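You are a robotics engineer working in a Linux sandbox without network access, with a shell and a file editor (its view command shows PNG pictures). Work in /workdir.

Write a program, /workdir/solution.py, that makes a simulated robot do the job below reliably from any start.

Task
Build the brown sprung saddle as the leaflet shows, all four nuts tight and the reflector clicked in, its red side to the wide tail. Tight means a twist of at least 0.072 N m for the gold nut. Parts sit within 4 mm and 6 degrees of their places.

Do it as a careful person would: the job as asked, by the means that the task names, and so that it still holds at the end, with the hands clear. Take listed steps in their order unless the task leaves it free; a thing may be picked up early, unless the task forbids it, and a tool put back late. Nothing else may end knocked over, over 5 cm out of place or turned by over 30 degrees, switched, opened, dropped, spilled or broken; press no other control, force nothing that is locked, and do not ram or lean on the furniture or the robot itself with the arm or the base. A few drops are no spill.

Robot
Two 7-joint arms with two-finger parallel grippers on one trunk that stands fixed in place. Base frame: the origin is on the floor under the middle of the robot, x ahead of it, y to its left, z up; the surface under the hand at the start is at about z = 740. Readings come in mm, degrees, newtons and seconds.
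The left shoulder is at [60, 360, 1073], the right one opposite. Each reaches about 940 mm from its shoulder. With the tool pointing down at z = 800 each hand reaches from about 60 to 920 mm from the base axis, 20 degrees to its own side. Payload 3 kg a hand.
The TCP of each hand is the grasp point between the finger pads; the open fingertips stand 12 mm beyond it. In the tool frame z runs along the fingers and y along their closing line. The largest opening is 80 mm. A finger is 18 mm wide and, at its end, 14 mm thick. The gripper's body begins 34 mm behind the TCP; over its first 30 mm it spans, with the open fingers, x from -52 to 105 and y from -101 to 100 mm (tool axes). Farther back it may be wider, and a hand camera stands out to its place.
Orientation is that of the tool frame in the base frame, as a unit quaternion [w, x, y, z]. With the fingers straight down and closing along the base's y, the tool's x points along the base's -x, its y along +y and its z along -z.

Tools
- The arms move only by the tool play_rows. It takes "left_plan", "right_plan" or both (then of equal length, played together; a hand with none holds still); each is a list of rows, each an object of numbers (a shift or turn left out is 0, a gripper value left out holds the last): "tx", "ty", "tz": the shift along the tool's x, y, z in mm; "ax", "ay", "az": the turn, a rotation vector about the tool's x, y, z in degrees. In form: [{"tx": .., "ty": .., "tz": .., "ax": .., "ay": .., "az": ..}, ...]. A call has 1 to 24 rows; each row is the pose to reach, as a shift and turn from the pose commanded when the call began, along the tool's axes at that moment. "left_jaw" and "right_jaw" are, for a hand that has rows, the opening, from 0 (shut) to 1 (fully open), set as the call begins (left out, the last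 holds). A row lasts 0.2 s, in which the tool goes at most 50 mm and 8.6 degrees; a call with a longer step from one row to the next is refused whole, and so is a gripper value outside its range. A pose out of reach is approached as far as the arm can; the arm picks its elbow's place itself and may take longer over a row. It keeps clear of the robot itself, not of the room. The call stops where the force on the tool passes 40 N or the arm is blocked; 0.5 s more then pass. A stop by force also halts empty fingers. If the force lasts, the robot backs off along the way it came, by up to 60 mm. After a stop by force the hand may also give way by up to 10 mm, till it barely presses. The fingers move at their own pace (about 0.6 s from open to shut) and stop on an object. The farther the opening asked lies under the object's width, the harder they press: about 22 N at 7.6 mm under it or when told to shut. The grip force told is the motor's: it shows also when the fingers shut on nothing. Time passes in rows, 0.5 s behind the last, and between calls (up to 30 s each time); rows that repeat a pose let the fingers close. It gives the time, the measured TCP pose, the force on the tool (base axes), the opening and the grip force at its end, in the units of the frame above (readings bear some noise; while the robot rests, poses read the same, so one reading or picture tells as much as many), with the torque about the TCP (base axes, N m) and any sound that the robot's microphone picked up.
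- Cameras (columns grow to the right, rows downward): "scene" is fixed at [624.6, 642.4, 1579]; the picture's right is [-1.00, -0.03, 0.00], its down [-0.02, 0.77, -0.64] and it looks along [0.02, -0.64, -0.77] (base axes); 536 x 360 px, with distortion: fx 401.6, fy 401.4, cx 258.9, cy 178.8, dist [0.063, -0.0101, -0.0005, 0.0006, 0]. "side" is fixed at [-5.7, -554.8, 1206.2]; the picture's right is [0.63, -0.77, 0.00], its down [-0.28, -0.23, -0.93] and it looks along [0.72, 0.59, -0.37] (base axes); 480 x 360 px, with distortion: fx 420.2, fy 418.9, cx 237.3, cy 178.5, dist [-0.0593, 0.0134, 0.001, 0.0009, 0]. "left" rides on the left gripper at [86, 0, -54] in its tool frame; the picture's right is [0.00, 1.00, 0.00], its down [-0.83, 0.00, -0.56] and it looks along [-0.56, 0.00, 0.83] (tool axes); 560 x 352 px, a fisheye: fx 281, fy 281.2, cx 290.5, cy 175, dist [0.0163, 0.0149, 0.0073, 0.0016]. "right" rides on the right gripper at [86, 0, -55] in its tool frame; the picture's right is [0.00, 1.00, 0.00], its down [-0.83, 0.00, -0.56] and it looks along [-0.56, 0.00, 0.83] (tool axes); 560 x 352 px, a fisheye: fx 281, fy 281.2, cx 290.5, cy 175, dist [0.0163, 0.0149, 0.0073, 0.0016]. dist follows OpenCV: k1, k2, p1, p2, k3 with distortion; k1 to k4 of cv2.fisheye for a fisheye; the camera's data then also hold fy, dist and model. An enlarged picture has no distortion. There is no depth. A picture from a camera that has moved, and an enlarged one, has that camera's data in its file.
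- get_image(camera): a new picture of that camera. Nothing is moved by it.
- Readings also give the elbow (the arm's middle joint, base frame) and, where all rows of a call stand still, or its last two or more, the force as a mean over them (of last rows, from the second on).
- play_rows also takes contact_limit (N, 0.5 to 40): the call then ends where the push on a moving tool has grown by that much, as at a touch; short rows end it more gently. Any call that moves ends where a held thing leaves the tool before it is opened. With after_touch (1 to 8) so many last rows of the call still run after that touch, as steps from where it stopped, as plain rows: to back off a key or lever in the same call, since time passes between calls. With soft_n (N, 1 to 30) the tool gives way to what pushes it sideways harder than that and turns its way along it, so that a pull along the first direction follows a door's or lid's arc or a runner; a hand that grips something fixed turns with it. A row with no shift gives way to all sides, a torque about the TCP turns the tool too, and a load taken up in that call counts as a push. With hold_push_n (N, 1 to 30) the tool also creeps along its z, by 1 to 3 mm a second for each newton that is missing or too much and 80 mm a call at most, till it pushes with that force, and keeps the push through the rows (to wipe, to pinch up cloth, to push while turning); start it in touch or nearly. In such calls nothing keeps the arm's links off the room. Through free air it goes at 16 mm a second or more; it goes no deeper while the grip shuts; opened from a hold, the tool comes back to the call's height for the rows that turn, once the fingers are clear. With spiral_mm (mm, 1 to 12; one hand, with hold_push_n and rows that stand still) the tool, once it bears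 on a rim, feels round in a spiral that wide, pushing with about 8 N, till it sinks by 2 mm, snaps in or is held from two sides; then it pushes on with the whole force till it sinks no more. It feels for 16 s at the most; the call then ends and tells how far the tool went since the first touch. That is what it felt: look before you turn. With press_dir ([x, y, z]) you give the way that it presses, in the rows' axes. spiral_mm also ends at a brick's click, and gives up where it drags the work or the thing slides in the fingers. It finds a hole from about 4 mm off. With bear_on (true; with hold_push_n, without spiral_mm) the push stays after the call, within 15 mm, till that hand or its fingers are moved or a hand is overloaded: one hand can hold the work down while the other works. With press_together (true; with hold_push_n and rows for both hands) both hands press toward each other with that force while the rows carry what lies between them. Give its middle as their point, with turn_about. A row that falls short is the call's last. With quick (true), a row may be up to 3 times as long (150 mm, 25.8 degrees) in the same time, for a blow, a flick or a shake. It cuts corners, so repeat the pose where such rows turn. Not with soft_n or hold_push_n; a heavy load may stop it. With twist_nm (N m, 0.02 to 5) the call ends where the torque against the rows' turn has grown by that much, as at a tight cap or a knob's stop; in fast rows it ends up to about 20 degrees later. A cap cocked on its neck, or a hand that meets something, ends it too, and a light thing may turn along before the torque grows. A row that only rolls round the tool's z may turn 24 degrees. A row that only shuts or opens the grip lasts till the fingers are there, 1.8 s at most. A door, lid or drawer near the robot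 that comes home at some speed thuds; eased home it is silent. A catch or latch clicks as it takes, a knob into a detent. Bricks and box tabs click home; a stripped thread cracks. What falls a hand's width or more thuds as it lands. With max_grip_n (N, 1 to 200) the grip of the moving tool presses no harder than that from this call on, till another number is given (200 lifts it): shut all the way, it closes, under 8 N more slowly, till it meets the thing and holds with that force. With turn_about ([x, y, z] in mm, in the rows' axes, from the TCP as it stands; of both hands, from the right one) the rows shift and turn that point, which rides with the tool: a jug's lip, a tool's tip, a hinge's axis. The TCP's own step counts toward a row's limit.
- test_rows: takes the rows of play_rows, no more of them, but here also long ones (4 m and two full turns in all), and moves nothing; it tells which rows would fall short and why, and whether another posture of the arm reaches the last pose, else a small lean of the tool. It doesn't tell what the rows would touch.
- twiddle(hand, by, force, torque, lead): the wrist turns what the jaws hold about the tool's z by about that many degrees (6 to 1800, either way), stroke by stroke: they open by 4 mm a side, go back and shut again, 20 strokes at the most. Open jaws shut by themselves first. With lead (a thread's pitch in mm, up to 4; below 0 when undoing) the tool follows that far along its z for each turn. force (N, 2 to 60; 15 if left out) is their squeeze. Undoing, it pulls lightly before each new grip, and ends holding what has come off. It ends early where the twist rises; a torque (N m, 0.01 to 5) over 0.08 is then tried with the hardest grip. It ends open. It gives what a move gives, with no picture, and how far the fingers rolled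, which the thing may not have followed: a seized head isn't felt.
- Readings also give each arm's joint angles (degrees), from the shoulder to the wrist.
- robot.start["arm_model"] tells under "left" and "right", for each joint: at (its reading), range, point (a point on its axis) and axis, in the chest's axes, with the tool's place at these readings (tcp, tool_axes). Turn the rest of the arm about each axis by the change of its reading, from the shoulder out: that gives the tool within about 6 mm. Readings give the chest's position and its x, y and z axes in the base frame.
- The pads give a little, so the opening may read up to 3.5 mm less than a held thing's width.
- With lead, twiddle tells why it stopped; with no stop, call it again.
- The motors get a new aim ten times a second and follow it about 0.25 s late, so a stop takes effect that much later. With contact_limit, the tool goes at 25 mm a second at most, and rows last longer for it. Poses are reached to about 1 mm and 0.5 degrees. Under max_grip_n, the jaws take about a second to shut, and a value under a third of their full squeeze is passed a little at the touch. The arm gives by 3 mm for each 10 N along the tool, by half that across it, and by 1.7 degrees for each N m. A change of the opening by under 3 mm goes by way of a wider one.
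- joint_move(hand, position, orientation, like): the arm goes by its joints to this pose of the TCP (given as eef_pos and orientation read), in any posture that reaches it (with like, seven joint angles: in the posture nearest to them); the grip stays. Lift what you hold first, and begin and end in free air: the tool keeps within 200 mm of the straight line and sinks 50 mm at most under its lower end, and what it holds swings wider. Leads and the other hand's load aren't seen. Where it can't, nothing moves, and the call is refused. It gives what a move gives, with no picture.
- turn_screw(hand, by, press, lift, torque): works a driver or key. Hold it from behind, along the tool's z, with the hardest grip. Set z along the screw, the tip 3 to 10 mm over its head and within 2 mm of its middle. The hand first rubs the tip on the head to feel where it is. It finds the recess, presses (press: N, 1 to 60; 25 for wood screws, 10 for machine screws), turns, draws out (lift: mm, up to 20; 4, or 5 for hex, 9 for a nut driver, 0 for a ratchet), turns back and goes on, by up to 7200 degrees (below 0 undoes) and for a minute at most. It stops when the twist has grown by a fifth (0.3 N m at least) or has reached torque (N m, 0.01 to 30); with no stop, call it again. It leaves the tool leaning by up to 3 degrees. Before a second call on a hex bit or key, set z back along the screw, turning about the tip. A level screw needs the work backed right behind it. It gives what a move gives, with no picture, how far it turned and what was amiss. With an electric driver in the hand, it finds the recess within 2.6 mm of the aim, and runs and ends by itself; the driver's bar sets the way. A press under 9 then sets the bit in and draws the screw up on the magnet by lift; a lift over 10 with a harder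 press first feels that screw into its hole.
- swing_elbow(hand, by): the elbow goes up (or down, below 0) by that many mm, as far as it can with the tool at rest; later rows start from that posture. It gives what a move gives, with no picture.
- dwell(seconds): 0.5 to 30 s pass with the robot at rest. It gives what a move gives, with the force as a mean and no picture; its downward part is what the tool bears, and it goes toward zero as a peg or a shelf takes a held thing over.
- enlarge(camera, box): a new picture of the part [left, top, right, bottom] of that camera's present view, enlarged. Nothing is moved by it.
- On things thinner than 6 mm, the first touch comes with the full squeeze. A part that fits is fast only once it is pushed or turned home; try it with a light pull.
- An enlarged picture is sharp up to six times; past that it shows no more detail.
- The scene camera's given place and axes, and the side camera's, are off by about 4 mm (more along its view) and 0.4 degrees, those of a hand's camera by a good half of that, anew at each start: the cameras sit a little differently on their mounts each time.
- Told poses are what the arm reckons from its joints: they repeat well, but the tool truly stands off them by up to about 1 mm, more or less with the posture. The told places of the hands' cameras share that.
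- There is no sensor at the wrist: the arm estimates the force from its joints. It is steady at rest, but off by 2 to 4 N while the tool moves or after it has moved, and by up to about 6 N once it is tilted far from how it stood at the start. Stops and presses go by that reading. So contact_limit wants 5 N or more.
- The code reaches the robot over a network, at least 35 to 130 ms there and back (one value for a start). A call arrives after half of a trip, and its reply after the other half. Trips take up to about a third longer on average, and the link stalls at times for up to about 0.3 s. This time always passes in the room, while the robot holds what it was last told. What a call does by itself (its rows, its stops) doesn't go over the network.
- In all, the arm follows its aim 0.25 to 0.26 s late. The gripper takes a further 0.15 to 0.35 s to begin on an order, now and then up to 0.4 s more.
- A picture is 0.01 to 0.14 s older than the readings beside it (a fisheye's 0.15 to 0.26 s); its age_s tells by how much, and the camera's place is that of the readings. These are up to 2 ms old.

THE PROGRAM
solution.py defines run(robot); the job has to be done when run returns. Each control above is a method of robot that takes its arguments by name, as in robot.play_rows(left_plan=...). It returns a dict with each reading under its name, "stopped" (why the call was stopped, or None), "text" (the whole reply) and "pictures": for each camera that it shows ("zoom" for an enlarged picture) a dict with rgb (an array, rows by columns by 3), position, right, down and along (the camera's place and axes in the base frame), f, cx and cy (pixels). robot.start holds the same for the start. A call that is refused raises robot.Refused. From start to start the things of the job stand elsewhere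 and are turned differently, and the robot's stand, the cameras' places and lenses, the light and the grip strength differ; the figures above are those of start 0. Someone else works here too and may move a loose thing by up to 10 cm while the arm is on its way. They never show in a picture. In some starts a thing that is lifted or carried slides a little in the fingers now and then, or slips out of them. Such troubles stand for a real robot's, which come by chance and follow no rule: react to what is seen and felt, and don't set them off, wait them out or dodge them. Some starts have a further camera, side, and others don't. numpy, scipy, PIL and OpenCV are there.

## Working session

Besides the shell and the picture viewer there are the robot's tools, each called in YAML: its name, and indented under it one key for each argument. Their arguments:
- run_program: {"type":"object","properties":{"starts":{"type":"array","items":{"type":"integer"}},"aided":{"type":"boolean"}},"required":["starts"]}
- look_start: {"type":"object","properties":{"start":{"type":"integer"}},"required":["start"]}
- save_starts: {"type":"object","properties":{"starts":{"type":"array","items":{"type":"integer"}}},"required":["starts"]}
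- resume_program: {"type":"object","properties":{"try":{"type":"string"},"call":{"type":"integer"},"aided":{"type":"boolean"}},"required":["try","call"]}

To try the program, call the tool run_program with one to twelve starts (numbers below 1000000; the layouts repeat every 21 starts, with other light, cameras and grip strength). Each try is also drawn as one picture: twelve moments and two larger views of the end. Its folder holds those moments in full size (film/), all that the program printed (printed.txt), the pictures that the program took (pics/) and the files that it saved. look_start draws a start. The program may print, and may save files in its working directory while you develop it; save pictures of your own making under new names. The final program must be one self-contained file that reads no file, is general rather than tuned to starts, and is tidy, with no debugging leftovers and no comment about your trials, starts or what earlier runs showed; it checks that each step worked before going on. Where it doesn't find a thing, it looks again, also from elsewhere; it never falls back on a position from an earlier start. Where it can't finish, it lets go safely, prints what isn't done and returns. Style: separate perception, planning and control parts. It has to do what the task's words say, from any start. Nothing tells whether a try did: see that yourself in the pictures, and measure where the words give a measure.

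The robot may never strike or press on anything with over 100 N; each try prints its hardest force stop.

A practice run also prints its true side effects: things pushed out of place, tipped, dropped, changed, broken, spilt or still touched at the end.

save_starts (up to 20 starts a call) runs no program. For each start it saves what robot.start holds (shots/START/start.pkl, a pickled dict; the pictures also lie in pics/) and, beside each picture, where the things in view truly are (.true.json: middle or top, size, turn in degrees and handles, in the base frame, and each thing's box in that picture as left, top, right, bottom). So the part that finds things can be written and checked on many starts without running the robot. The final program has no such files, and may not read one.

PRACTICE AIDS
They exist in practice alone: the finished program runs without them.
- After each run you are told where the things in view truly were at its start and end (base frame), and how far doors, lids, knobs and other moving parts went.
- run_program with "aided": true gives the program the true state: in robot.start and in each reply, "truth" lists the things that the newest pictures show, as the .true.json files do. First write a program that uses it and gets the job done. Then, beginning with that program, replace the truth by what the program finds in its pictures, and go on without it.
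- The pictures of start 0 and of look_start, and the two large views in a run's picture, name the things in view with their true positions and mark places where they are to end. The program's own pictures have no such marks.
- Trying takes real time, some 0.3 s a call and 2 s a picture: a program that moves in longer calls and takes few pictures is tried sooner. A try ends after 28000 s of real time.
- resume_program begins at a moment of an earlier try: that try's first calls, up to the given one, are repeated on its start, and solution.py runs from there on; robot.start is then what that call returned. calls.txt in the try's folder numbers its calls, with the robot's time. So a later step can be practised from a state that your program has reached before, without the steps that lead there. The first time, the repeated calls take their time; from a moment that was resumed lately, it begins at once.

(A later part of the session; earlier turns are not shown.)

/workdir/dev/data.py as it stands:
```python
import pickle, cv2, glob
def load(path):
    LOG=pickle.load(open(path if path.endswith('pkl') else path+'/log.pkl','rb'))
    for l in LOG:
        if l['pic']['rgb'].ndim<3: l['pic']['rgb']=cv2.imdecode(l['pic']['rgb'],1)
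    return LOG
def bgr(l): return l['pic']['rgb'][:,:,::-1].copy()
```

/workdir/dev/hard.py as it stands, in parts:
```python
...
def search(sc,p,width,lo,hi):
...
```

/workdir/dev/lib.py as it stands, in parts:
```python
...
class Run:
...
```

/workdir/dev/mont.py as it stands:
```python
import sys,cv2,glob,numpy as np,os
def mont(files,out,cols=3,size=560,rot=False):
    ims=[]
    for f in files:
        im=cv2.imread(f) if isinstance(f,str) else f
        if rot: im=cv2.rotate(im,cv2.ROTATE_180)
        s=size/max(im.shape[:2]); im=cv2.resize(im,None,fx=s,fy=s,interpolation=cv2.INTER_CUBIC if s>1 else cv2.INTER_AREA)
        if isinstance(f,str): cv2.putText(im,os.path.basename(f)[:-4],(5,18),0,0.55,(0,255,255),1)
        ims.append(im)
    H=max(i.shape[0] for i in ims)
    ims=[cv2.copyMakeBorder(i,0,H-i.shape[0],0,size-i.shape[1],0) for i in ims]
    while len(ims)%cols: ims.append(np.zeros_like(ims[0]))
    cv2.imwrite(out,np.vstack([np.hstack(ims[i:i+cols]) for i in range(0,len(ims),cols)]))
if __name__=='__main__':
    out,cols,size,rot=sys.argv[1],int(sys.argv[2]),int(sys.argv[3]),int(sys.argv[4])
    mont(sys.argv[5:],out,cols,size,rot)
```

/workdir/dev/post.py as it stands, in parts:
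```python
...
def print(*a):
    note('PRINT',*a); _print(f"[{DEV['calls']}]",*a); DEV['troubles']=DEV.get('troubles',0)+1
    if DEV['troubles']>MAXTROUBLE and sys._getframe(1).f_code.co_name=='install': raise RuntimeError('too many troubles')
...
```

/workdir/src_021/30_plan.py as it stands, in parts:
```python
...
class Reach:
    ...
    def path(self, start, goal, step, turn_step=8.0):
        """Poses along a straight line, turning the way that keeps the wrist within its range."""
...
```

View /tmp/a.png

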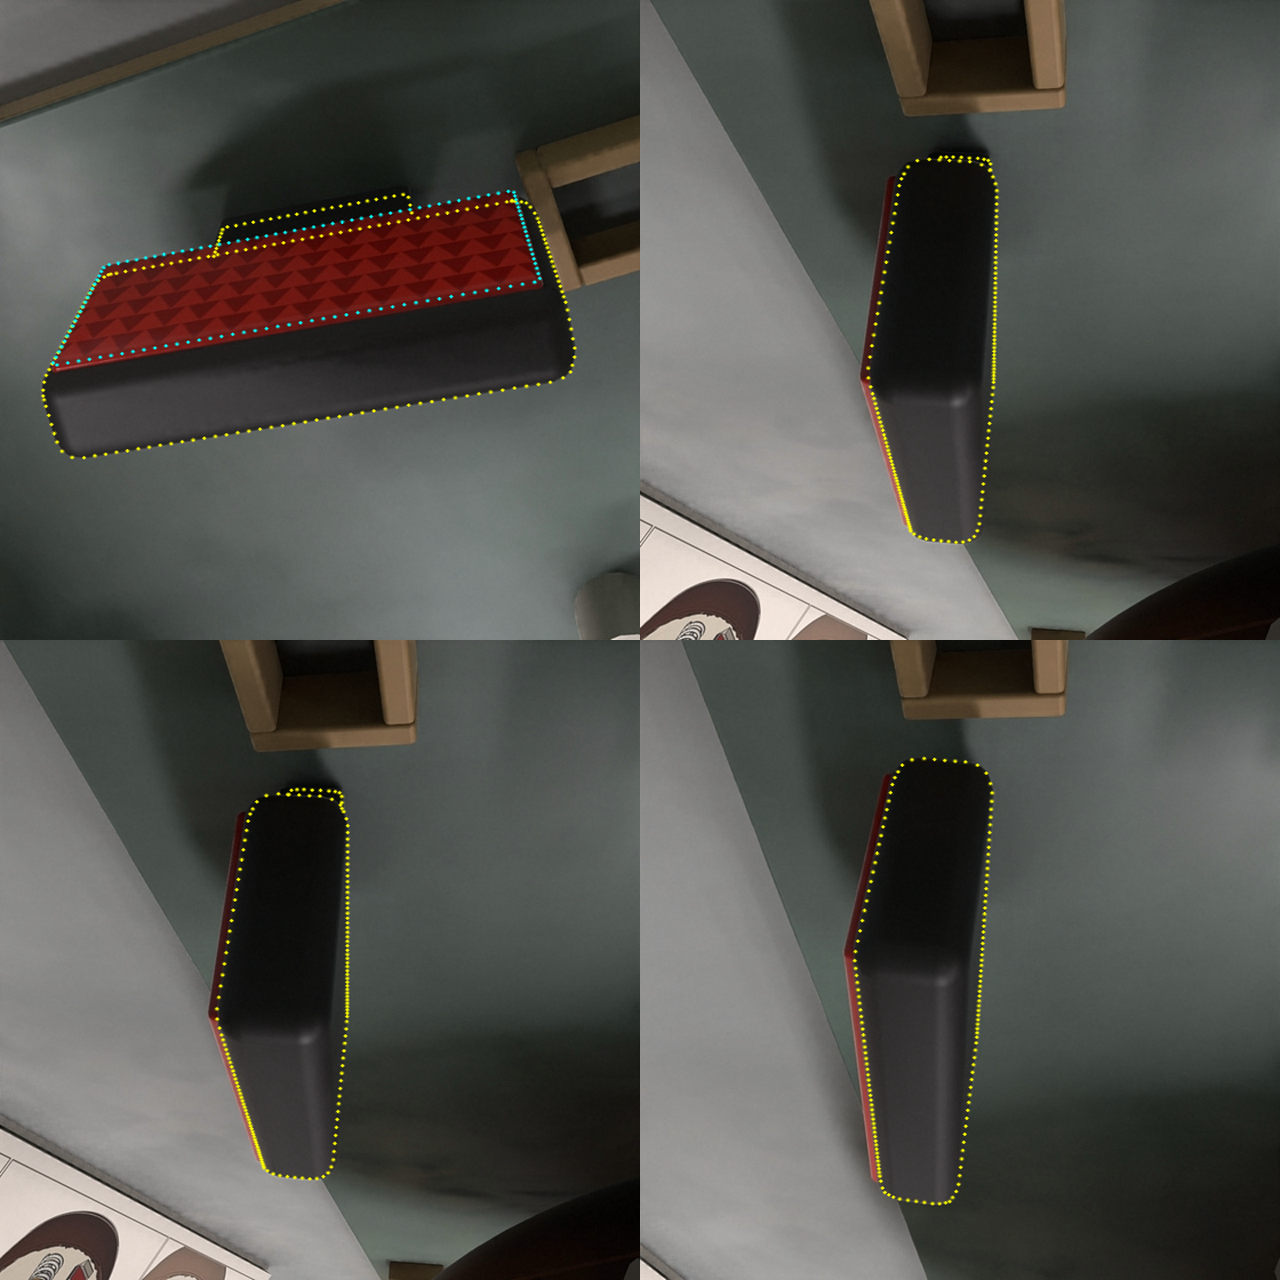

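```bash
cd /workdir && awk '/=========.* slim/{n++} n>=1' runs/021_start17/dev.txt | cut -c1-230 | head -90
```

```text
[64 146s] ========= slim spring [58. 33. 23.]
[64 146s] #27 plan_pick/likeliest 0s [ 604.8 -252.8  772.6] cost 4.6 right lean 11 turn 66 str 459 griplean 10 skew 0 spare False
[64 146s] #28 plan_pick/likeliest 0s [ 898.4 -391.6  748.4] NONE
[69 156s] #29 fit_part/refit 0s slim spring [ 606.  -252.8  775.6] tilt 2 sup 0.55 err [1.  0.2 0.6] truetilt 0 moved [1.2 0.1 3. ]
[69 156s] #30 spot_parts/inspect 6s 
        slim spring [ 605.4 -253.6  773.2] tilt 1 sup 0.60 err [ 0.4 -0.6 -1.8] truetilt 0
[69 156s] #31 polished/inspect 2s slim spring [ 605.4 -253.6  774.4] tilt 1 sup 0.62 err [ 0.4 -0.6 -0.6] truetilt 0 moved [0.  0.  1.2]
[69 156s] #32 plan_pick/choose 0s [ 605.4 -253.6  774.4] cost 2.6 right lean 10 turn 63 str 457 griplean 10 skew 0 spare False
[71 167s] #33 fit_part/pick_up 0s slim spring [ 605.6 -253.5  774.4] tilt 0 sup 0.69 err [ 0.6 -0.5 -0.6] truetilt 0 moved [ 0.2  0.1 -0. ]
[73 170s]    ease True short [ 0.1 -0.1  0.1] F [0.0, 0.5, 2.6] w 46.1
[74 172s]    jaws 33.4 grip 41.2 F [0.0, 0.1, 2.8] off [ 0.  -0.1  0.1]
[79 179s] #34 fit_held/line_up 0s moved [ 0.5 -0.2 -1.7] axis [-0.  -0.7  0. ] slim spring [769.4 -80.7 935.7] tilt 1 sup 0.40 err [ 0.4 -1.7 14.7] truetilt 1
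[79 179s] #35 fit_saddle/line_up 0s moved [ 0.7 -0.7  0.3] -0.1 sup 0.47 n 252 err [ 0.6 -0.6 -0.2] yaw -0.1/0.0
[81 185s]     reply ["stopped in row 18 (right hand): the force on the tool changed by as much as was asked; the commanded pose now lies on the row's line, as far along as "]  {'contact_limit': 12}
[81 185s]    ease False short [ 0.5  0.9 16.9] F [0.5, -0.8, 2.2] w 32.4
[82 186s]     reply ["stopped in row 4 (right hand): the force on the tool changed by as much as was asked; the commanded pose now lies on the row's line, as far along as t"]  {'contact_limit': 12}
[82 186s]    ease False short [ 0.8  0.8 16.8] F [-0.5, 0.2, 1.7] w 32.4
[83 189s]    ease True short [-0.5 -0.1 -0.1] F [0.7, -0.4, -2.4] w 32.4
[87 194s] #36 fit_held/line_up 1s moved [4.1 0.1 2.6] axis [ 0.9 18.2 -0.1] slim spring [725.3 -58.4 930.8] tilt 19 sup 0.46 err [ 1.3  0.6 10.8] truetilt 18
[87 194s] #37 fit_saddle/line_up 0s moved [0.8 3.3 0.3] 0.3 sup 0.37 n 254 err [-1.6  2.6  0.1] yaw 0.2/4.0
[91 199s] #38 fit_held/line_up 1s moved [-1.1 -0.1  1. ] axis [ 0.3 -0.1 -0.2] slim spring [772.4 -75.4 934.9] tilt 0 sup 0.44 err [ 0.4 -1.4 10.9] truetilt 1
[91 199s] #39 fit_saddle/line_up 0s moved [ 0.7  0.5 -0.3] -0.0 sup 0.48 n 269 err [-0.9  3.1 -0.2] yaw 0.2/4.0
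[93 205s]     reply ["stopped in row 17 (right hand): the force on the tool changed by as much as was asked; the commanded pose now lies on the row's line, as far along as "]  {'contact_limit': 12}
[93 205s]    ease False short [ 0.7  0.3 12.9] F [-1.4, 0.7, 1.3] w 32.4
[94 206s]     reply ["stopped in row 3 (right hand): the force on the tool changed by as much as was asked; the commanded pose now lies on the row's line, as far along as t"]  {'contact_limit': 12}
[94 206s]    ease False short [ 0.6 -0.2 12.9] F [0.0, 0.7, 3.1] w 32.4
[95 209s]    ease True short [-0.3  0.3 -0.2] F [-1.0, 0.5, -1.4] w 32.4
[99 214s] #40 fit_held/line_up 1s moved [-0.3  0.1  0. ] axis [-0.5  0.9  0.3] slim spring [772.7 -71.7 933.7] tilt 1 sup 0.47 err [ 0.7 -0.7 10.7] truetilt 1
[99 214s] #41 fit_saddle/line_up 0s moved [-0.2 -0.4  0.3] -0.0 sup 0.51 n 267 err [-1.2  2.7  0.1] yaw 0.2/4.0
[101 220s]     reply ["stopped in row 17 (right hand): the force on the tool changed by as much as was asked; the commanded pose now lies on the row's line, as far along as "]  {'contact_limit': 12}
[101 220s]    ease False short [-0.4 -0.1 12.8] F [-0.1, -1.2, 3.4] w 32.4
[102 221s]     reply ["stopped in row 3 (right hand): the force on the tool changed by as much as was asked; the commanded pose now lies on the row's line, as far along as t"]  {'contact_limit': 12}
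[102 221s]    ease False short [ 0.8 -0.3 13. ] F [0.2, -0.3, 3.5] w 32.4
[103 224s]    ease True short [-1.2  0.2 -1.1] F [0.8, 0.9, -1.8] w 32.4
[107 228s] #42 fit_held/line_up 1s moved [ 0.   0.  -0.1] axis [-0.2  0.5  0.1] slim spring [772.7 -72.8 934.5] tilt 0 sup 0.45 err [ 1.7 -0.8 10.5] truetilt 1
[107 228s] #43 fit_saddle/line_up 0s moved [ 0.1 -0.2  0.1] -0.0 sup 0.51 n 266 err [-1.1  2.5  0.2] yaw 0.2/4.0
[109 234s]     reply ["stopped in row 17 (right hand): the force on the tool changed by as much as was asked; the commanded pose now lies on the row's line, as far along as "]  {'contact_limit': 12}
[109 234s]    ease False short [ 1.1 -0.2 12.8] F [-0.5, -0.3, 0.9] w 32.4
[110 235s]     reply ["stopped in row 3 (right hand): the force on the tool changed by as much as was asked; the commanded pose now lies on the row's line, as far along as t"]  {'contact_limit': 12}
[110 235s]    ease False short [ 1.4 -0.2 12.6] F [-1.8, -0.2, 2.5] w 32.4
[111 238s]    ease True short [-0.4  0.3 -0.2] F [0.3, 0.1, -4.0] w 32.4
[111 238s] PRINT slim spring: it does not go down onto its seat
[113 243s]     reply ["stopped in row 4 (right hand): the force on the tool changed by as much as was asked; the commanded pose now lies on the row's line, as far along as t"]  {'contact_limit': 12}
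[113 243s]    ease False short [-1.   0.4 15.2] F [0.1, -1.8, 0.5] w 32.4
[114 244s]     reply ["stopped in row 3 (right hand): the force on the tool changed by as much as was asked; the commanded pose now lies on the row's line, as far along as t"]  {'contact_limit': 12}
[114 244s]    ease False short [-0.9  0.1 15.2] F [0.3, -0.2, -0.6] w 32.4
[116 248s] #44 plan_pick/likeliest 0s [ 898.4 -391.6  748.4] NONE
[116 248s] #45 plan_pick/likeliest 1s [590.9 197.  785.7] cost 0.1 right lean 1 turn 70 str 687 griplean 0 skew 0 spare False
[120 253s] #46 fit_part/refit 0s slim spring [589.4 196.4 782.7] tilt 1 sup 0.55 err [ 0.4 -0.6  7.7] truetilt 0 moved [-1.5 -0.7 -3. ]
[120 253s] #47 spot_parts/inspect 3s 
        large cap [645.5 136.2 761.3] tilt 8 sup 0.63 err [-0.5 -0.8  1.3] truetilt 9
        slim spring [589.8 196.6 775.3] tilt 0 sup 0.65 err [ 0.8 -0.4  0.3] truetilt 0
[120 253s] #48 polished/inspect 2s slim spring [589.9 196.6 775.1] tilt 0 sup 0.65 err [ 0.9 -0.4  0.1] truetilt 0 moved [ 0.1  0.  -0.2]
[120 253s] #49 plan_pick/choose 1s [589.9 196.6 775.1] cost 0.1 right lean 0 turn 42 str 685 griplean 0 skew 0 spare False
[122 260s] #50 fit_part/pick_up 0s slim spring [590.  196.5 775.1] tilt 0 sup 0.72 err [ 1.  -0.5  0.1] truetilt 0 moved [ 0.1 -0.1  0. ]
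[124 263s]    ease True short [ 0.3 -0.2  0.3] F [0.4, -0.6, 2.3] w 46.1
[125 265s]    jaws 32.9 grip 40.6 F [0.2, 0.1, 1.9] off [ 0.3 -0.2  0.2]
[130 271s] #51 fit_held/line_up 0s moved [-0.4 -0.2  0.6] axis [-0.2  1.2  0. ] slim spring [766.5 -83.2 934.3] tilt 1 sup 0.65 err [ 1.5 -0.2 -0.7] truetilt 0
[130 271s] #52 fit_saddle/line_up 0s moved [-0.1  0.5 -0.4] 0.1 sup 0.43 n 266 err [-1.2  3.  -0.2] yaw 0.2/4.0
[132 277s]    ease True short [0.5 0.2 2.7] F [-0.6, -0.3, 4.5] w 32.9
[136 282s] #53 fit_part/confirm 0s slim spring [749.9 -63.5 852.7] tilt 1 sup 0.67 err [ 0.9 -0.5 -0.3] truetilt 0 moved [-0.4 -0.  -0.2]
[136 282s] ========= slim spring [ 58. -33.  23.]
[136 282s] #54 plan_pick/likeliest 0s [ 898.4 -391.6  748.4] NONE
[140 289s] #55 fit_part/refit 0s slim spring [ 898.6 -389.   745.2] tilt 84 sup 0.35 err [  5.6   3.  -11.8] truetilt 90 moved [ 0.2  2.5 -3.2]
[140 289s] #56 spot_parts/inspect 3s 
        slim spring [ 883.5 -393.2  756.1] tilt 89 sup 0.38 err [-9.5 -1.2 -0.9] truetilt 90
[140 289s] #57 polished/inspect 1s slim spring [ 893.8 -392.6  755.9] tilt 90 sup 0.55 err [ 0.8 -0.6 -1.1] truetilt 90 moved [10.4  0.5 -0.2]
[140 289s] #58 plan_pick/choose 1s [ 893.8 -392.6  755.9] cost 11.0 right lean 38 turn 182 str 657 griplean 52 skew 0 spare False
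[142 297s] #59 fit_part/pick_up 0s slim spring [ 894.1 -392.4  755.9] tilt 90 sup 0.57 err [ 1.1 -0.4 -1.1] truetilt 90 moved [ 0.3  0.2 -0. ]
[144 301s]    ease True short [ 0.1 -0.5  0.1] F [-0.4, -0.4, 2.0] w 45.8
[145 302s]    jaws 32.6 grip 41.0 F [-0.1, -0.7, 1.6] off [ 0.1 -0.3  0.1]
[150 312s] #60 fit_held/line_up 1s moved [ 0.1 -0.2 -0. ] axis [-0.1 -0.5  0.1] slim spring [ 726.5 -138.8  934.2] tilt 1 sup 0.63 err [ 0.5 -0.8 -0.8] truetilt 179
[150 312s] #61 fit_saddle/line_up 0s moved [-0.4  1.5  0.8] -0.2 sup 0.25 n 447 err [-1.6  4.5  0.5] yaw 0.1/4.0
[154 316s] #62 fit_held/line_up 1s moved [-0.  -0.1  0. ] axis [-0.   0.1  0. ] slim spring [ 773.5 -121.1  934.4] tilt 0 sup 0.65 err [ 0.5 -1.1 -0.6] truetilt 180
[154 316s] #63 fit_saddle/line_up 0s moved [-0.4  1.  -1.1] -0.5 sup 0.27 n 429 err [-1.6  4.  -1.4] yaw -0.3/4.0
[156 322s]     reply ["stopped in row 18 (right hand): the force on the tool changed by as much as was asked; the commanded pose now lies on the row's line, as far along as "]  {'contact_limit': 12}
[156 322s]    ease False short [ 0.3 -0.5 11.3] F [0.9, 0.3, 2.7] w 32.6
[157 323s]     reply ["stopped in row 3 (right hand): the force on the tool changed by as much as was asked; the commanded pose now lies on the row's line, as far along as t"]  {'contact_limit': 12}
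[157 323s]    ease False short [ 1.4 -0.8 11. ] F [3.4, -0.5, 2.5] w 32.6
[158 326s]    ease True short [-1.2  0.9 -0.2] F [-0.2, -0.1, -1.3] w 32.6
[162 330s] #64 fit_held/line_up 1s moved [ 0. -0. -0.] axis [ 0.  -0.  -0.1] slim spring [ 725.4 -137.8  933.1] tilt 0 sup 0.64 err [ 1.4 -0.8 -0.9] truetilt 180
[162 330s] #65 fit_saddle/line_up 0s moved [ 0.  -0.9 -1.3] -0.1 sup 0.25 n 408 err [-1.6  3.1 -2.7] yaw -0.4/4.0
[166 335s] #66 fit_held/line_up 1s moved [ 0. -0. -0.] axis [-0.1 -0.   0.1] slim spring [ 772.4 -120.9  933.2] tilt 0 sup 0.64 err [ 1.4 -0.9 -0.8] truetilt 180
[166 335s] #67 fit_saddle/line_up 0s moved [-0.4  0.3 -0.8] -0.8 sup 0.28 n 418 err [-2.   4.3 -2.2] yaw -1.1/4.0
[168 341s]     reply ["stopped in row 18 (right hand): the force on the tool changed by as much as was asked; the commanded pose now lies on the row's line, as far along as "]  {'contact_limit': 12}
[168 341s]    ease False short [ 1.7 -1.6 12.4] F [-1.0, -0.4, 1.5] w 32.6
[169 342s]     reply ["stopped in row 3 (right hand): the force on the tool changed by as much as was asked; the commanded pose now lies on the row's line, as far along as t"]  {'contact_limit': 12}
[169 342s]    ease False short [ 0.6 -1.1 12. ] F [1.1, 0.5, 1.1] w 32.6
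[170 345s]    ease True short [0.3 1.1 0.2] F [0.0, 0.6, -1.5] w 32.6
[174 350s] #68 fit_held/line_up 1s moved [-0. -0.  0.] axis [ 0.1 -0.  -0.1] slim spring [ 724.6 -138.7  932.3] tilt 0 sup 0.62 err [ 1.6 -0.7  0.3] truetilt 180
```

```bash
cd /workdir && grep -h "fit_held" runs/0*/dev.txt /dev/null | wc -l; for f in runs/0*/dev.txt; do grep "fit_held" $f | python3 -c "
import sys,re,numpy as np
for l in sys.stdin:
    m=re.search(r'moved \[(.*?)\] axis \[(.*?)\]',l); e=re.search(r'err \[(.*?)\]',l)
    if not m: continue
    a=np.array(m[1].split(),float); b=np.array(m[2].split(),float); er=np.array(e[1].split(),float) if e else np.zeros(3)
    if np.linalg.norm(a)>3.2 or np.linalg.norm(b)>5 or np.linalg.norm(er)>3.5: print('$f'[5:-8],l.strip()[:200])
"; done
```

```text
287
015_start3 [37 86s] #12 fit_held/line_up 1s moved [-2.   0.  -1.8] axis [-0.  1.  0.] wide spring [636.6 -18.8 936.7] tilt 1 sup 0.21 err [2.6 0.2 4.7] truetilt 1
015_start3 [45 101s] #14 fit_held/line_up 1s moved [-0.2  0.   0.1] axis [ 0.   0.2 -0. ] wide spring [634.3 -20.1 934.1] tilt 0 sup 0.20 err [ 2.3 -0.1  4.1] truetilt 1
015_start3 [53 117s] #16 fit_held/line_up 0s moved [-0.1  0.   0.1] axis [ 0.  0. -0.] wide spring [635.8 -18.8 934.4] tilt 0 sup 0.19 err [2.8 0.2 4.4] truetilt 1
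015_start3 [61 132s] #18 fit_held/line_up 1s moved [-0.1  0.   0.1] axis [ 0.  0. -0.] wide spring [633.2 -19.5 933.8] tilt 0 sup 0.19 err [2.2 0.5 3.8] truetilt 1
015_start3 [84 179s] #25 fit_held/line_up 0s moved [-1.1 -0.1 -3. ] axis [0.1 1.1 0. ] wide spring [645.3 -14.5 937.8] tilt 1 sup 0.21 err [1.3 1.5 4.8] truetilt 1
015_start3 [107 228s] #32 fit_held/line_up 0s moved [-2.  -0.  -2.6] axis [-0.   0.4  0. ] wide spring [640.8 -16.2 937.2] tilt 0 sup 0.21 err [1.8 0.8 4.2] truetilt 1
015_start3 [130 276s] #39 fit_held/line_up 1s moved [-1.5 -0.  -2.9] axis [0.  0.1 0. ] wide spring [640.  -17.2 937.1] tilt 0 sup 0.20 err [2.  0.8 4.1] truetilt 1
015_start3 [153 323s] #46 fit_held/line_up 0s moved [-1.2 -0.1 -1.8] axis [-0.  -0.2  0. ] wide spring [642.7 -14.3 936.7] tilt 0 sup 0.16 err [1.7 1.7 3.7] truetilt 1
015_start3 [161 338s] #48 fit_held/line_up 1s moved [ 1.2  0.1 -1.2] axis [ 0.1  3.  -0. ] wide spring [606.3  20.  935.1] tilt 3 sup 0.20 err [1.3 1.  5.1] truetilt 1
015_start3 [184 385s] #55 fit_held/line_up 1s moved [-1.7 -0.  -2. ] axis [-0.  -0.2  0. ] wide spring [642.6 -14.6 936.1] tilt 1 sup 0.16 err [1.6 1.4 4.1] truetilt 1
015_start3 [192 400s] #57 fit_held/line_up 1s moved [-0.2 -0.1 -0.3] axis [-0.  1. -0.] wide spring [607.   20.7 934.6] tilt 1 sup 0.22 err [2.  1.7 3.6] truetilt 0
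015_start3 [200 416s] #59 fit_held/line_up 1s moved [ 2.3 -0.  -2. ] axis [ 0.1  5.3 -0. ] wide spring [603.5  19.6 936.5] tilt 5 sup 0.19 err [ 0.5 -0.4  5.5] truetilt 0
015_start3 [223 462s] #66 fit_held/line_up 0s moved [-1.6 -0.  -2.9] axis [0.1 1.1 0. ] wide spring [637.8 -17.1 937.4] tilt 1 sup 0.23 err [1.8 0.9 4.4] truetilt 1
015_start3 [246 511s] #74 fit_held/line_up 0s moved [-1.7 -0.  -2.6] axis [-0.1 -0.3  0. ] wide spring [614.8  27.  937.2] tilt 1 sup 0.21 err [1.8 1.  4.2] truetilt 1
015_start5 [60 150s] #36 fit_held/line_up 1s moved [-3.9  0.1  0.7] axis [-0.1  4.8 -0. ] wide spring [460.6  88.4 932.6] tilt 5 sup 0.38 err [-4.4  4.4 -1.4] truetilt 0
015_start5 [494 1443s] #117 fit_held/line_up 1s moved [ 4.  -0.1 -5.8] axis [ 0.1 -5.1  0. ] wide spring [485.   19.6 939.5] tilt 5 sup 0.27 err [-4.   1.6  4.5] truetilt 1
021_start1 [37 85s] #15 fit_held/line_up 1s moved [ 0.7 -0.  10.4] axis [-0.1 -0.4  0. ] wide spring [596.5 -63.6 924.1] tilt 0 sup 0.56 err [0.5 0.4 4.1] truetilt 1
021_start1 [41 90s] #17 fit_held/line_up 1s moved [-0.8 -0.   5.5] axis [ 0.1 -0.3  0. ] wide spring [565.6 -24.8 928.5] tilt 0 sup 0.72 err [ 1.6  1.2 -1.5] truetilt 1
021_start1 [819 1478s] #213 fit_held/line_up 0s moved [-1.3  0.   0.5] axis [ 0. -1. -0.] reflector [537.5 -75.2 875.5] tilt 1 sup 0.68 err [0.5 4.8 2.5] truetilt 5 dyaw 0
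021_start1 [828 1488s] #215 fit_held/line_up 0s moved [-0.1  0.   0.2] axis [ 0.1 -1.3 -0.1] reflector [537.1 -73.5 876.5] tilt 1 sup 0.68 err [1.1 4.5 2.5] truetilt 4 dyaw 1
021_start1 [837 1499s] #217 fit_held/line_up 0s moved [-0.1 -0.   0.1] axis [-0.  -0.7  0. ] reflector [ 536.1 -122.7  877.2] tilt 1 sup 0.69 err [1.1 5.3 2.2] truetilt 3 dyaw 1
021_start1 [846 1509s] #219 fit_held/line_up 0s moved [-0.  0.  0.] axis [-0.  -0.1  0. ] reflector [537.7 -71.4 876.6] tilt 0 sup 0.71 err [0.7 4.6 2.6] truetilt 2 dyaw 1
021_start1 [872 1559s] #231 fit_held/line_up 0s moved [-0.4 -0.   0.2] axis [-0.   0.3  0. ] reflector [ 536.5 -118.8  877.6] tilt 0 sup 0.68 err [1.5 5.2 2.6] truetilt 1 dyaw 1
021_start1 [881 1570s] #233 fit_held/line_up 0s moved [-0.1 -0.  -0.1] axis [ 0.1  0.1 -0.1] reflector [537.4 -69.  876.5] tilt 0 sup 0.68 err [0.4 5.  2.5] truetilt 1 dyaw 1
021_start1 [890 1580s] #235 fit_held/line_up 0s moved [0. 0. 0.] axis [ 0. -0. -0.] reflector [538.  -68.6 876.4] tilt 0 sup 0.68 err [1.  5.4 2.4] truetilt 1 dyaw 1
021_start1 [899 1590s] #237 fit_held/line_up 0s moved [-0. -0. -0.] axis [ 0.  0. -0.] reflector [538.  -68.5 876.8] tilt 0 sup 0.68 err [1.  5.5 2.8] truetilt 1 dyaw 1
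021_start17 [79 179s] #34 fit_held/line_up 0s moved [ 0.5 -0.2 -1.7] axis [-0.  -0.7  0. ] slim spring [769.4 -80.7 935.7] tilt 1 sup 0.40 err [ 0.4 -1.7 14.7] truetilt 1
021_start17 [87 194s] #36 fit_held/line_up 1s moved [4.1 0.1 2.6] axis [ 0.9 18.2 -0.1] slim spring [725.3 -58.4 930.8] tilt 19 sup 0.46 err [ 1.3  0.6 10.8] truetilt 18
021_start17 [91 199s] #38 fit_held/line_up 1s moved [-1.1 -0.1  1. ] axis [ 0.3 -0.1 -0.2] slim spring [772.4 -75.4 934.9] tilt 0 sup 0.44 err [ 0.4 -1.4 10.9] truetilt 1
021_start17 [99 214s] #40 fit_held/line_up 1s moved [-0.3  0.1  0. ] axis [-0.5  0.9  0.3] slim spring [772.7 -71.7 933.7] tilt 1 sup 0.47 err [ 0.7 -0.7 10.7] truetilt 1
021_start17 [107 228s] #42 fit_held/line_up 1s moved [ 0.   0.  -0.1] axis [-0.2  0.5  0.1] slim spring [772.7 -72.8 934.5] tilt 0 sup 0.45 err [ 1.7 -0.8 10.5] truetilt 1
021_start9 [44 113s] #22 fit_held/line_up 1s moved [-1.   0.1  0.7] axis [-0.3 -1.4  0. ] wide spring [627.2 -18.  934.2] tilt 2 sup 0.56 err [ 2.2 -0.  -2.8] truetilt 0
021_start9 [72 176s] #35 fit_held/line_up 1s moved [-0.4 -0.2  0.1] axis [ 0.3 -0.9 -0. ] wide spring [ 627.8 -129.7  933. ] tilt 1 sup 0.53 err [ 1.8 -0.7  3. ] truetilt 0
```

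```bash
cd /workdir && awk '/=========.* slim/{n++} n>=2' runs/021_start17/dev.txt | cut -c1-200 | grep -v reply | sed -n '26,80p'
```

```text
[174 350s] #69 fit_saddle/line_up 0s moved [-0.1 -0.3 -1.3] 0.2 sup 0.27 n 410 err [-2.1  4.1 -3.5] yaw -0.9/4.0
[176 356s]    ease False short [ 1.2 -0.9 13.4] F [1.7, 1.0, 2.1] w 32.6
[177 357s]    ease False short [ 1.3 -0.9 13.4] F [1.1, 0.9, 0.9] w 32.6
[178 360s]    ease True short [-0.8  1.  -0.3] F [-1.3, 0.2, -1.9] w 32.6
[182 364s] #70 fit_held/line_up 1s moved [-0. -0. -0.] axis [ 0.   0.  -0.1] slim spring [ 724.3 -138.7  930.7] tilt 0 sup 0.63 err [ 1.3 -0.7 -0.3] truetilt 180
[182 364s] #71 fit_saddle/line_up 0s moved [ 0.1 -0.9 -1.1] 0.4 sup 0.27 n 408 err [-2.   3.1 -4.5] yaw -0.5/4.0
[184 370s]    ease False short [ 0.4 -0.6 14.6] F [0.7, 0.5, 4.3] w 32.6
[185 372s]    ease False short [ 2.9 -0.5 12.9] F [1.1, -0.3, -0.3] w 32.6
[186 374s]    ease True short [ 0.2 -0.5  0.1] F [0.2, 0.8, -1.6] w 32.6
[186 374s] PRINT slim spring: it does not go down onto its seat
[188 381s]    ease True short [0.6 1.  3.9] F [-2.6, -1.9, 7.4] w 32.6
[190 384s] #72 plan_pick/likeliest 2s [591.6 199.  768.5] cost 7.8 right lean 45 turn 150 str 680 griplean 45 skew 0 spare True
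[194 391s] #73 fit_part/refit 0s slim spring [590.6 198.6 767.4] tilt 90 sup 0.55 err [ 0.6 -1.4 -1.6] truetilt 90 moved [-1.  -0.5 -1.1]
[194 391s] #74 spot_parts/inspect 2s 
        slim spring [590.6 198.6 767.4] tilt 90 sup 0.55 err [ 0.6 -1.4 -1.6] truetilt 90
[194 391s] #75 polished/inspect 2s slim spring [590.6 198.6 767.4] tilt 90 sup 0.55 err [ 0.6 -1.4 -1.6] truetilt 90 moved [0. 0. 0.]
[194 391s] #76 plan_pick/choose 2s [590.6 198.6 767.4] cost 7.8 right lean 45 turn 150 str 678 griplean 45 skew 0 spare True
[196 400s] #77 fit_part/pick_up 0s slim spring [591.1 198.7 767.4] tilt 90 sup 0.65 err [ 1.1 -1.3 -1.6] truetilt 90 moved [0.5 0.1 0. ]
[198 404s]    ease True short [-0.  -0.  -0.3] F [0.0, 0.3, 1.6] w 45.6
[199 406s]    jaws 32.9 grip 40.7 F [-0.1, 0.4, 0.5] off [ 0.2 -0.2 -0.1]
[203 416s]    ease False short [ 2.2 -0.6  4.3] F [1.1, 0.8, 2.1] w 32.9
[204 416s]    ease True short [ 2.1 -0.6  4.2] F [0.2, -0.5, 11.1] w 32.9
[206 419s] #78 plan_pick/likeliest 1s [ 595.2 -399.6  774.8] cost 0.1 right lean 0 turn 120 str 454 griplean 0 skew 0 spare False
[210 425s] #79 fit_part/refit 0s slim spring [ 593.4 -399.3  773.6] tilt 0 sup 0.64 err [ 0.4 -0.3 -1.4] truetilt 180 moved [-1.8  0.3 -1.2]
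[210 425s] #80 spot_parts/inspect 4s 
        small cap [ 513.7 -359.   746.3] tilt 17 sup 0.66 err [-1.3  0.  -1.7] truetilt 17
        slim spring [ 593.4 -399.6  773.2] tilt 1 sup 0.64 err [ 0.4 -0.6 -1.8] truetilt 180
[210 425s] #81 polished/inspect 2s slim spring [ 593.5 -399.6  774.5] tilt 0 sup 0.65 err [ 0.5 -0.6 -0.5] truetilt 180 moved [ 0.  -0.1  1.2]
[210 425s] #82 plan_pick/choose 0s [ 593.5 -399.6  774.5] cost 0.1 right lean 0 turn 118 str 455 griplean 0 skew 0 spare False
[212 433s] #83 fit_part/pick_up 0s slim spring [ 593.7 -399.2  774.5] tilt 0 sup 0.70 err [ 0.7 -0.2 -0.5] truetilt 180 moved [0.2 0.5 0.1]
[214 436s]    ease True short [-0.5 -0.2  0.2] F [-0.2, 0.7, 2.3] w 45.8
[215 438s]    jaws 32.9 grip 41.2 F [0.3, 0.8, 2.6] off [-0.5 -0.2  0.2]
[220 445s] #84 fit_held/line_up 1s moved [-0.2 -0.2  0.3] axis [0.1 0.9 0. ] slim spring [ 770.3 -117.9  929.5] tilt 1 sup 0.68 err [ 0.3 -0.9 -0.5] truetilt 180
[220 445s] #85 fit_saddle/line_up 0s moved [-2.9  0.8  0.1] -0.1 sup 0.22 n 336 err [-4.9  3.9 -4.4] yaw -0.6/4.0
[224 449s] #86 fit_held/line_up 1s moved [-0.1 -0.   0.1] axis [ 0.1 -0.2 -0. ] slim spring [ 726.5 -142.8  929.9] tilt 0 sup 0.70 err [ 0.5 -0.8 -1.1] truetilt 179
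[224 449s] #87 fit_saddle/line_up 0s moved [-2.6  0.3  0.1] -0.1 sup 0.23 n 335 err [-4.6  3.4 -4.4] yaw -0.6/4.0
[228 454s] #88 fit_held/line_up 1s moved [-0.1 -0.   0. ] axis [-0. -0.  0.] slim spring [ 770.8 -118.1  930.3] tilt 0 sup 0.69 err [ 0.8 -0.1 -0.7] truetilt 180
[228 454s] #89 fit_saddle/line_up 0s moved [-2.8  0.4  0.1] -0.1 sup 0.23 n 334 err [-4.7  3.6 -4.4] yaw -0.6/4.0
[228 454s] PRINT slim spring: it cannot be lined up with its seat
[230 460s]    ease True short [1.1 0.4 3.7] F [-0.3, -0.1, 5.5] w 32.9
[232 464s] #90 plan_pick/likeliest 1s [592.2 198.5 774.2] cost 0.1 right lean 0 turn 120 str 686 griplean 0 skew 0 spare False
[236 470s] #91 fit_part/refit 0s slim spring [592.4 197.9 774.6] tilt 1 sup 0.66 err [ 0.4 -1.1 -0.4] truetilt 180 moved [ 0.3 -0.5  0.3]
[236 470s] #92 spot_parts/inspect 3s 
        slim spring [592.4 197.9 774.6] tilt 1 sup 0.66 err [ 0.4 -1.1 -0.4] truetilt 180
[236 470s] #93 polished/inspect 2s slim spring [592.4 197.9 774.4] tilt 1 sup 0.67 err [ 0.4 -1.1 -0.6] truetilt 180 moved [ 0.  -0.  -0.2]
[236 470s] #94 plan_pick/choose 1s [592.4 197.9 774.4] cost 0.1 right lean 1 turn 45 str 689 griplean 0 skew 0 spare False
[238 478s] #95 fit_part/pick_up 0s slim spring [592.5 197.9 774.4] tilt 1 sup 0.74 err [ 0.5 -1.1 -0.6] truetilt 180 moved [0.1 0.  0. ]
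[240 481s]    ease True short [0.3 0.5 0.4] F [-0.6, 0.1, 0.9] w 45.8
[241 483s]    jaws 33.8 grip 41.0 F [-0.8, 1.0, 1.1] off [0.4 0.3 0.2]
[243 487s] PRINT slim spring: it has slipped out of the fingers
[243 487s] #96 plan_pick/likeliest 1s [592.5 197.9 774.7] cost 0.1 right lean 0 turn 50 str 687 griplean 0 skew 0 spare False
[247 493s] #97 fit_part/refit 0s slim spring [592.9 198.3 774.8] tilt 0 sup 0.01 err [-155.1  261.3  -78.2] truetilt 0 moved [0.3 0.4 0.1]
[247 493s] #98 spot_parts/inspect 15s 
        large cap [648.3 136.  756.9] tilt 3 sup 0.62 err [ 2.3 -1.  -1.1] truetilt 2
[247 493s] #99 polished/inspect 2s large cap [648.3 136.  756.9] tilt 3 sup 0.62 err [ 2.3 -1.  -1.1] truetilt 2 moved [0. 0. 0.]
```

```bash
cd /workdir && ls runs/021_start17 runs/021_start17/film; sed -n '236,248p' runs/021_start17/calls.txt | cut -c1-250; python3 - <<'E'
import sys; sys.path.insert(0,'dev')
from lib import *
R=Run('021_start17')
for m in R.moves:
    if 240<=m[0]<=246 and m[1]=='play_rows': print(m[0],m[2],{k:v for k,v in m[3].items() if k in('right_eef_pos','right_gripper_width','time','stopped')})
E
grep -h "slipped" runs/0*/dev.txt /dev/null | cut -c1-100; grep -l "slipped" runs/0*/dev.txt
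```

```text
runs/021_start17:
calls.txt
dev.txt
film
film.png
log.pkl
pics
printed.txt
solution.py

runs/021_start17/film:
00_0s.png
01_25s.png
02_83s.png
03_122s.png
04_146s.png
05_189s.png
06_224s.png
07_280s.png
08_333s.png
09_413s.png
10_487s.png
11_648s.png
236 469.8 s enlarge
237 477.5 s play_rows
238 477.6 s enlarge
239 479.0 s play_rows
240 481.0 s play_rows
241 482.6 s play_rows
242 484.5 s play_rows
243 487.4 s play_rows
244 490.6 s play_rows
245 490.7 s enlarge
246 492.6 s play_rows
247 492.6 s enlarge
248 513.2 s play_rows
240 {'right_plan': ({'tx': -0.318, 'ty': -0.008, 'tz': 33.051, 'ax': -0.0, 'ay': -0.0, 'az': 0.0}, 7), 'contact_limit': 12} {'stopped': None, 'time': 481.0, 'right_eef_pos': [592.2, 198.8, 790.0], 'right_gripper_width': 45.8}
241 {'right_plan': ({'tx': 0.0, 'ty': -0.0, 'tz': 0.0, 'ax': -0.0, 'ay': -0.0, 'az': 0.0}, 1), 'right_jaw': 0.0} {'stopped': None, 'time': 482.6, 'right_eef_pos': [592.3, 198.6, 789.8], 'right_gripper_width': 33.8}
242 {'right_plan': ({'tx': 0.149, 'ty': 0.004, 'tz': -15.502, 'ax': 0.0, 'ay': 0.0, 'az': 0.0}, 6)} {'stopped': None, 'time': 484.5, 'right_eef_pos': [591.8, 198.2, 805.1], 'right_gripper_width': 33.8}
243 {'right_plan': ({'tx': 125.683, 'ty': -317.418, 'tz': -138.95, 'ax': 0.015, 'ay': -0.544, 'az': -4.395}, 18)} {'stopped': 'stopped in row 11 (right hand): the held thing left the tool; the commanded pose is now the measured one', 'time': 487.4, 'right_eef_pos': [658.9, 45.7, 952.8], 'right_gripper_width': 0.0}
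244 {'right_plan': ({'tx': -60.188, 'ty': 103.171, 'tz': 73.28, 'ax': 0.078, 'ay': -0.215, 'az': 7.134}, 7), 'right_jaw': 1.0} {'stopped': None, 'time': 490.6, 'right_eef_pos': [621.9, 165.0, 879.6], 'right_gripper_width': 79.9}
246 {'right_plan': ({'tx': 1.252, 'ty': 94.8, 'tz': 0.609, 'ax': 0.336, 'ay': -0.217, 'az': 0.224}, 6), 'right_jaw': 1.0} {'stopped': None, 'time': 492.6, 'right_eef_pos': [559.5, 236.7, 879.9], 'right_gripper_width': 79.9}
[177 359s] PRINT large cap: it has slipped out of the fingers
[410 747s] PRINT nut: it has slipped out of the fingers
[243 487s] PRINT slim spring: it has slipped out of the fingers
[115 237s] PRINT large cap: it has slipped out of the fingers
runs/016_start3/dev.txt
runs/016_start7/dev.txt
runs/021_start17/dev.txt
runs/021_start7/dev.txt
```

View /workdir/runs/021_start17/film.png

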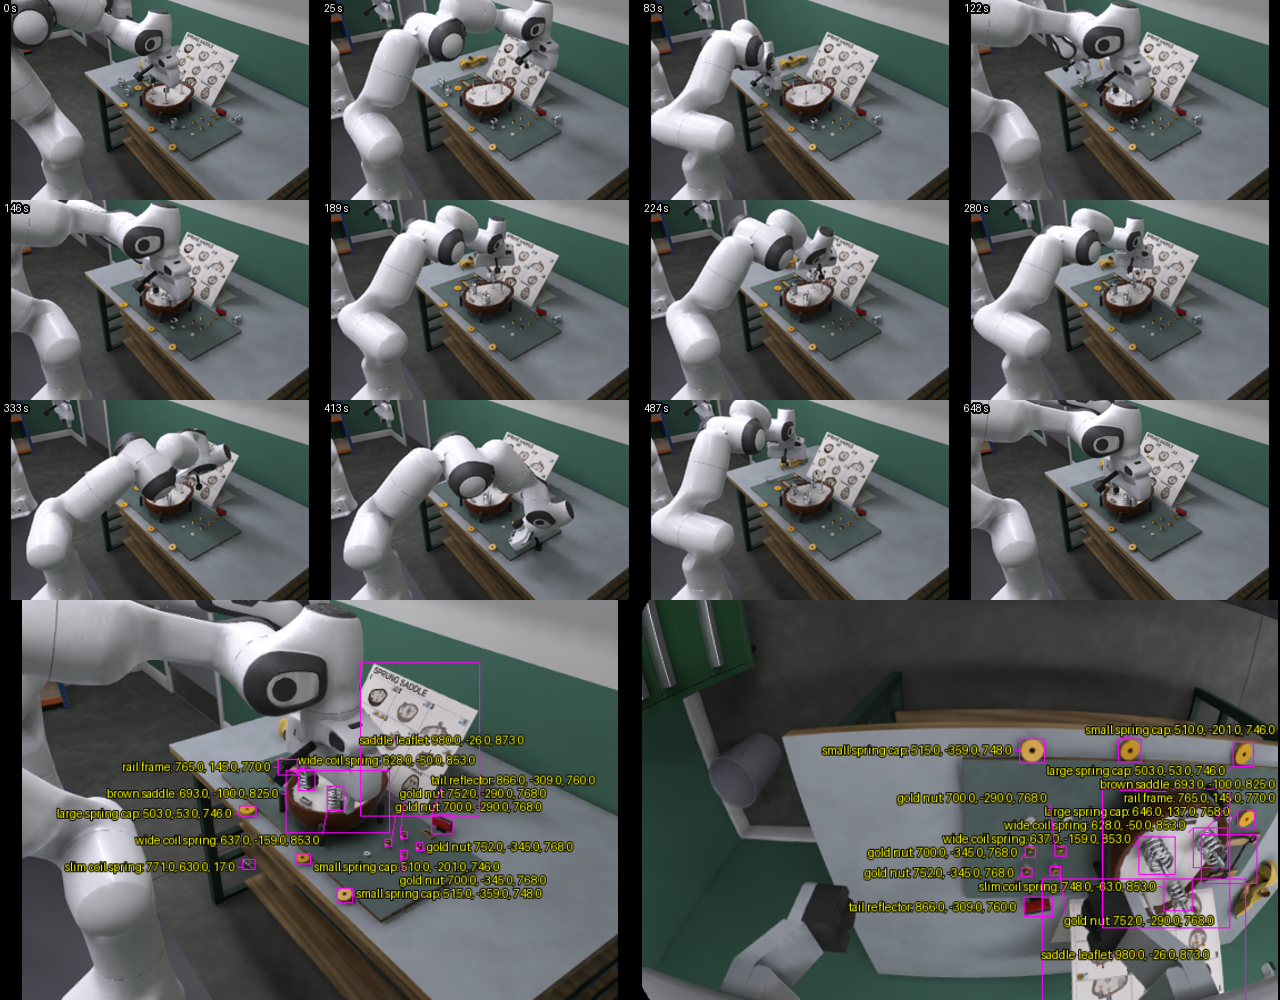

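```bash
cd /workdir && grep -n "PRINT" runs/021_start{2,9,8,19,1,6,7,10,15}/dev.txt | cut -c1-150; echo; awk '/#10[0-9] /{p=1} /#113 /{p=0} p' runs/021_start9/dev.txt | cut -c1-200 | grep -v reply
```

```text
runs/021_start2/dev.txt:558:[807 1478s] PRINT reflector: the fingers met something on their way down
runs/021_start2/dev.txt:613:[869 1591s] PRINT reflector: it does not go down onto its seat
runs/021_start2/dev.txt:646:[913 1660s] PRINT The saddle is built.
runs/021_start9/dev.txt:36:[29 76s] PRINT wide spring: it is no longer where it was
runs/021_start9/dev.txt:200:[239 488s] PRINT small cap: it does not go down onto its seat
runs/021_start9/dev.txt:606:[869 1556s] PRINT The saddle is built.
runs/021_start8/dev.txt:232:[267 687s] PRINT small cap: the fingers met something on their way down
runs/021_start8/dev.txt:652:[880 1732s] PRINT The saddle is built.
runs/021_start19/dev.txt:32:[28 65s] PRINT wide spring: the right arm could not get to its place
runs/021_start19/dev.txt:542:[784 1436s] PRINT The saddle is built.
runs/021_start1/dev.txt:148:[183 376s] PRINT small cap: the fingers met something on their way down
runs/021_start1/dev.txt:600:[851 1516s] PRINT reflector: it does not go down onto its seat
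runs/021_start1/dev.txt:646:[904 1597s] PRINT reflector: it does not go down onto its seat
runs/021_start1/dev.txt:719:[997 1795s] PRINT reflector: it does not sit on its seat
runs/021_start1/dev.txt:770:[1064 1931s] PRINT reflector: it does not go down onto its seat
runs/021_start6/dev.txt:550:[781 1383s] PRINT The saddle is built.
runs/021_start7/dev.txt:99:[115 237s] PRINT large cap: it has slipped out of the fingers
runs/021_start7/dev.txt:543:[783 1394s] PRINT The saddle is built.
runs/021_start10/dev.txt:551:[802 1397s] PRINT The saddle is built.
runs/021_start15/dev.txt:573:[827 1494s] PRINT The saddle is built.

[197 421s] #100 fit_part/refit 0s small cap [ 828.6 -243.5  761.8] tilt 34 sup 0.65 err [ 0.6  1.5 -0.2] truetilt 35 moved [ 0.3 -0.8  0.2]
[197 421s] #101 spot_parts/inspect 3s 
        small cap [ 828.6 -243.5  761.8] tilt 34 sup 0.65 err [ 0.6  1.5 -0.2] truetilt 35
[197 421s] #102 polished/inspect 2s small cap [ 828.6 -243.4  761.7] tilt 34 sup 0.66 err [ 0.6  1.6 -0.3] truetilt 35 moved [ 0.  0. -0.]
[197 421s] #103 plan_pick/choose 2s [ 828.6 -243.4  761.7] cost 10.2 right lean 11 turn 21 str 683 griplean 35 skew 0 spare False
[199 431s] #104 fit_part/pick_up 0s small cap [ 829.  -243.1  761.7] tilt 34 sup 0.67 err [ 1.   1.9 -0.3] truetilt 35 moved [0.4 0.4 0. ]
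[201 434s]    ease True short [ 0.  -0.4 -0.2] F [-0.8, -1.7, -1.5] w 45.9
[202 436s]    jaws 31.8 grip 41.1 F [-1.3, -1.8, -1.9] off [ 0.  -0.2 -0.2]
[207 444s] #105 fit_held/line_up 0s moved [-1.1 -0.  -0.2] axis [-1.1  0.3  0.8] small cap [732.9 -63.1 917.3] tilt 1 sup 0.71 err [1.9 1.9 0.3] truetilt 2
[207 444s] #106 fit_saddle/line_up 0s moved [-0.4  0.5  0.9] -0.0 sup 0.66 n 89 err [0.6 1.3 0.6] yaw -0.1/0.0
[209 448s]    ease True short [1.  0.8 5.2] F [1.8, -1.4, 9.3] w 31.8
[210 448s]    ease True short [0.6 0.7 5.3] F [1.3, -1.0, 8.3] w 31.8
[211 450s]    ease True short [-0.6  0.5 -0.4] F [1.4, -0.3, -1.6] w 31.8
[216 456s] #107 fit_held/line_up 0s moved [-0.3  0.   0.2] axis [-0.3 -0.   0.2] small cap [732.7 -62.8 917.3] tilt 0 sup 0.73 err [1.7 2.2 0.3] truetilt 1
[216 456s] #108 fit_saddle/line_up 0s moved [-0.2 -0.2  0.2] -0.1 sup 0.67 n 85 err [0.5 1.1 0.8] yaw -0.2/0.0
[218 460s]    ease True short [0.7 0.  5. ] F [0.4, 2.0, 7.1] w 31.8
[219 460s]    ease True short [ 0.6 -0.1  5. ] F [0.7, 1.6, 6.8] w 31.8
[220 462s]    ease True short [-0.   0.6 -0.1] F [1.2, 0.4, -2.3] w 31.8
[225 468s] #109 fit_held/line_up 0s moved [-0.2  0.   0.1] axis [-0.1 -0.   0. ] small cap [732.  -62.9 917.4] tilt 0 sup 0.74 err [2.  2.1 0.4] truetilt 1
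[225 468s] #110 fit_saddle/line_up 0s moved [-0.2 -0.6 -0.1] -0.3 sup 0.64 n 86 err [0.3 1.5 0.7] yaw -0.6/-1.0
[227 472s]    ease True short [ 0.6 -0.2  5.1] F [2.3, 0.3, 8.9] w 31.8
[228 472s]    ease True short [ 0.7 -0.2  5.1] F [2.7, -0.5, 9.0] w 31.8
[229 474s]    ease True short [-0.  -0.4 -0.5] F [-0.8, -2.4, -1.5] w 31.8
[234 480s] #111 fit_held/line_up 0s moved [-0.1  0.   0.1] axis [-0.  0. -0.] small cap [731.8 -63.8 917.4] tilt 0 sup 0.74 err [1.8 2.2 0.4] truetilt 1
[234 480s] #112 fit_saddle/line_up 0s moved [-0.2 -1.   0.1] -0.4 sup 0.62 n 86 err [0.  1.4 0.8] yaw -1.0/-1.0
[236 484s]    ease True short [0.5 0.  5.3] F [1.4, 0.1, 7.1] w 31.8
[237 484s]    ease True short [ 0.5 -0.1  5.2] F [1.8, 0.1, 7.1] w 31.8
[238 486s]    ease True short [ 0.  -0.6 -0.7] F [1.8, 0.8, -0.9] w 31.8
[239 488s] PRINT small cap: it does not go down onto its seat
[241 494s]    ease True short [-0.7  0.1  4.2] F [-0.4, -1.1, 6.5] w 31.8
```

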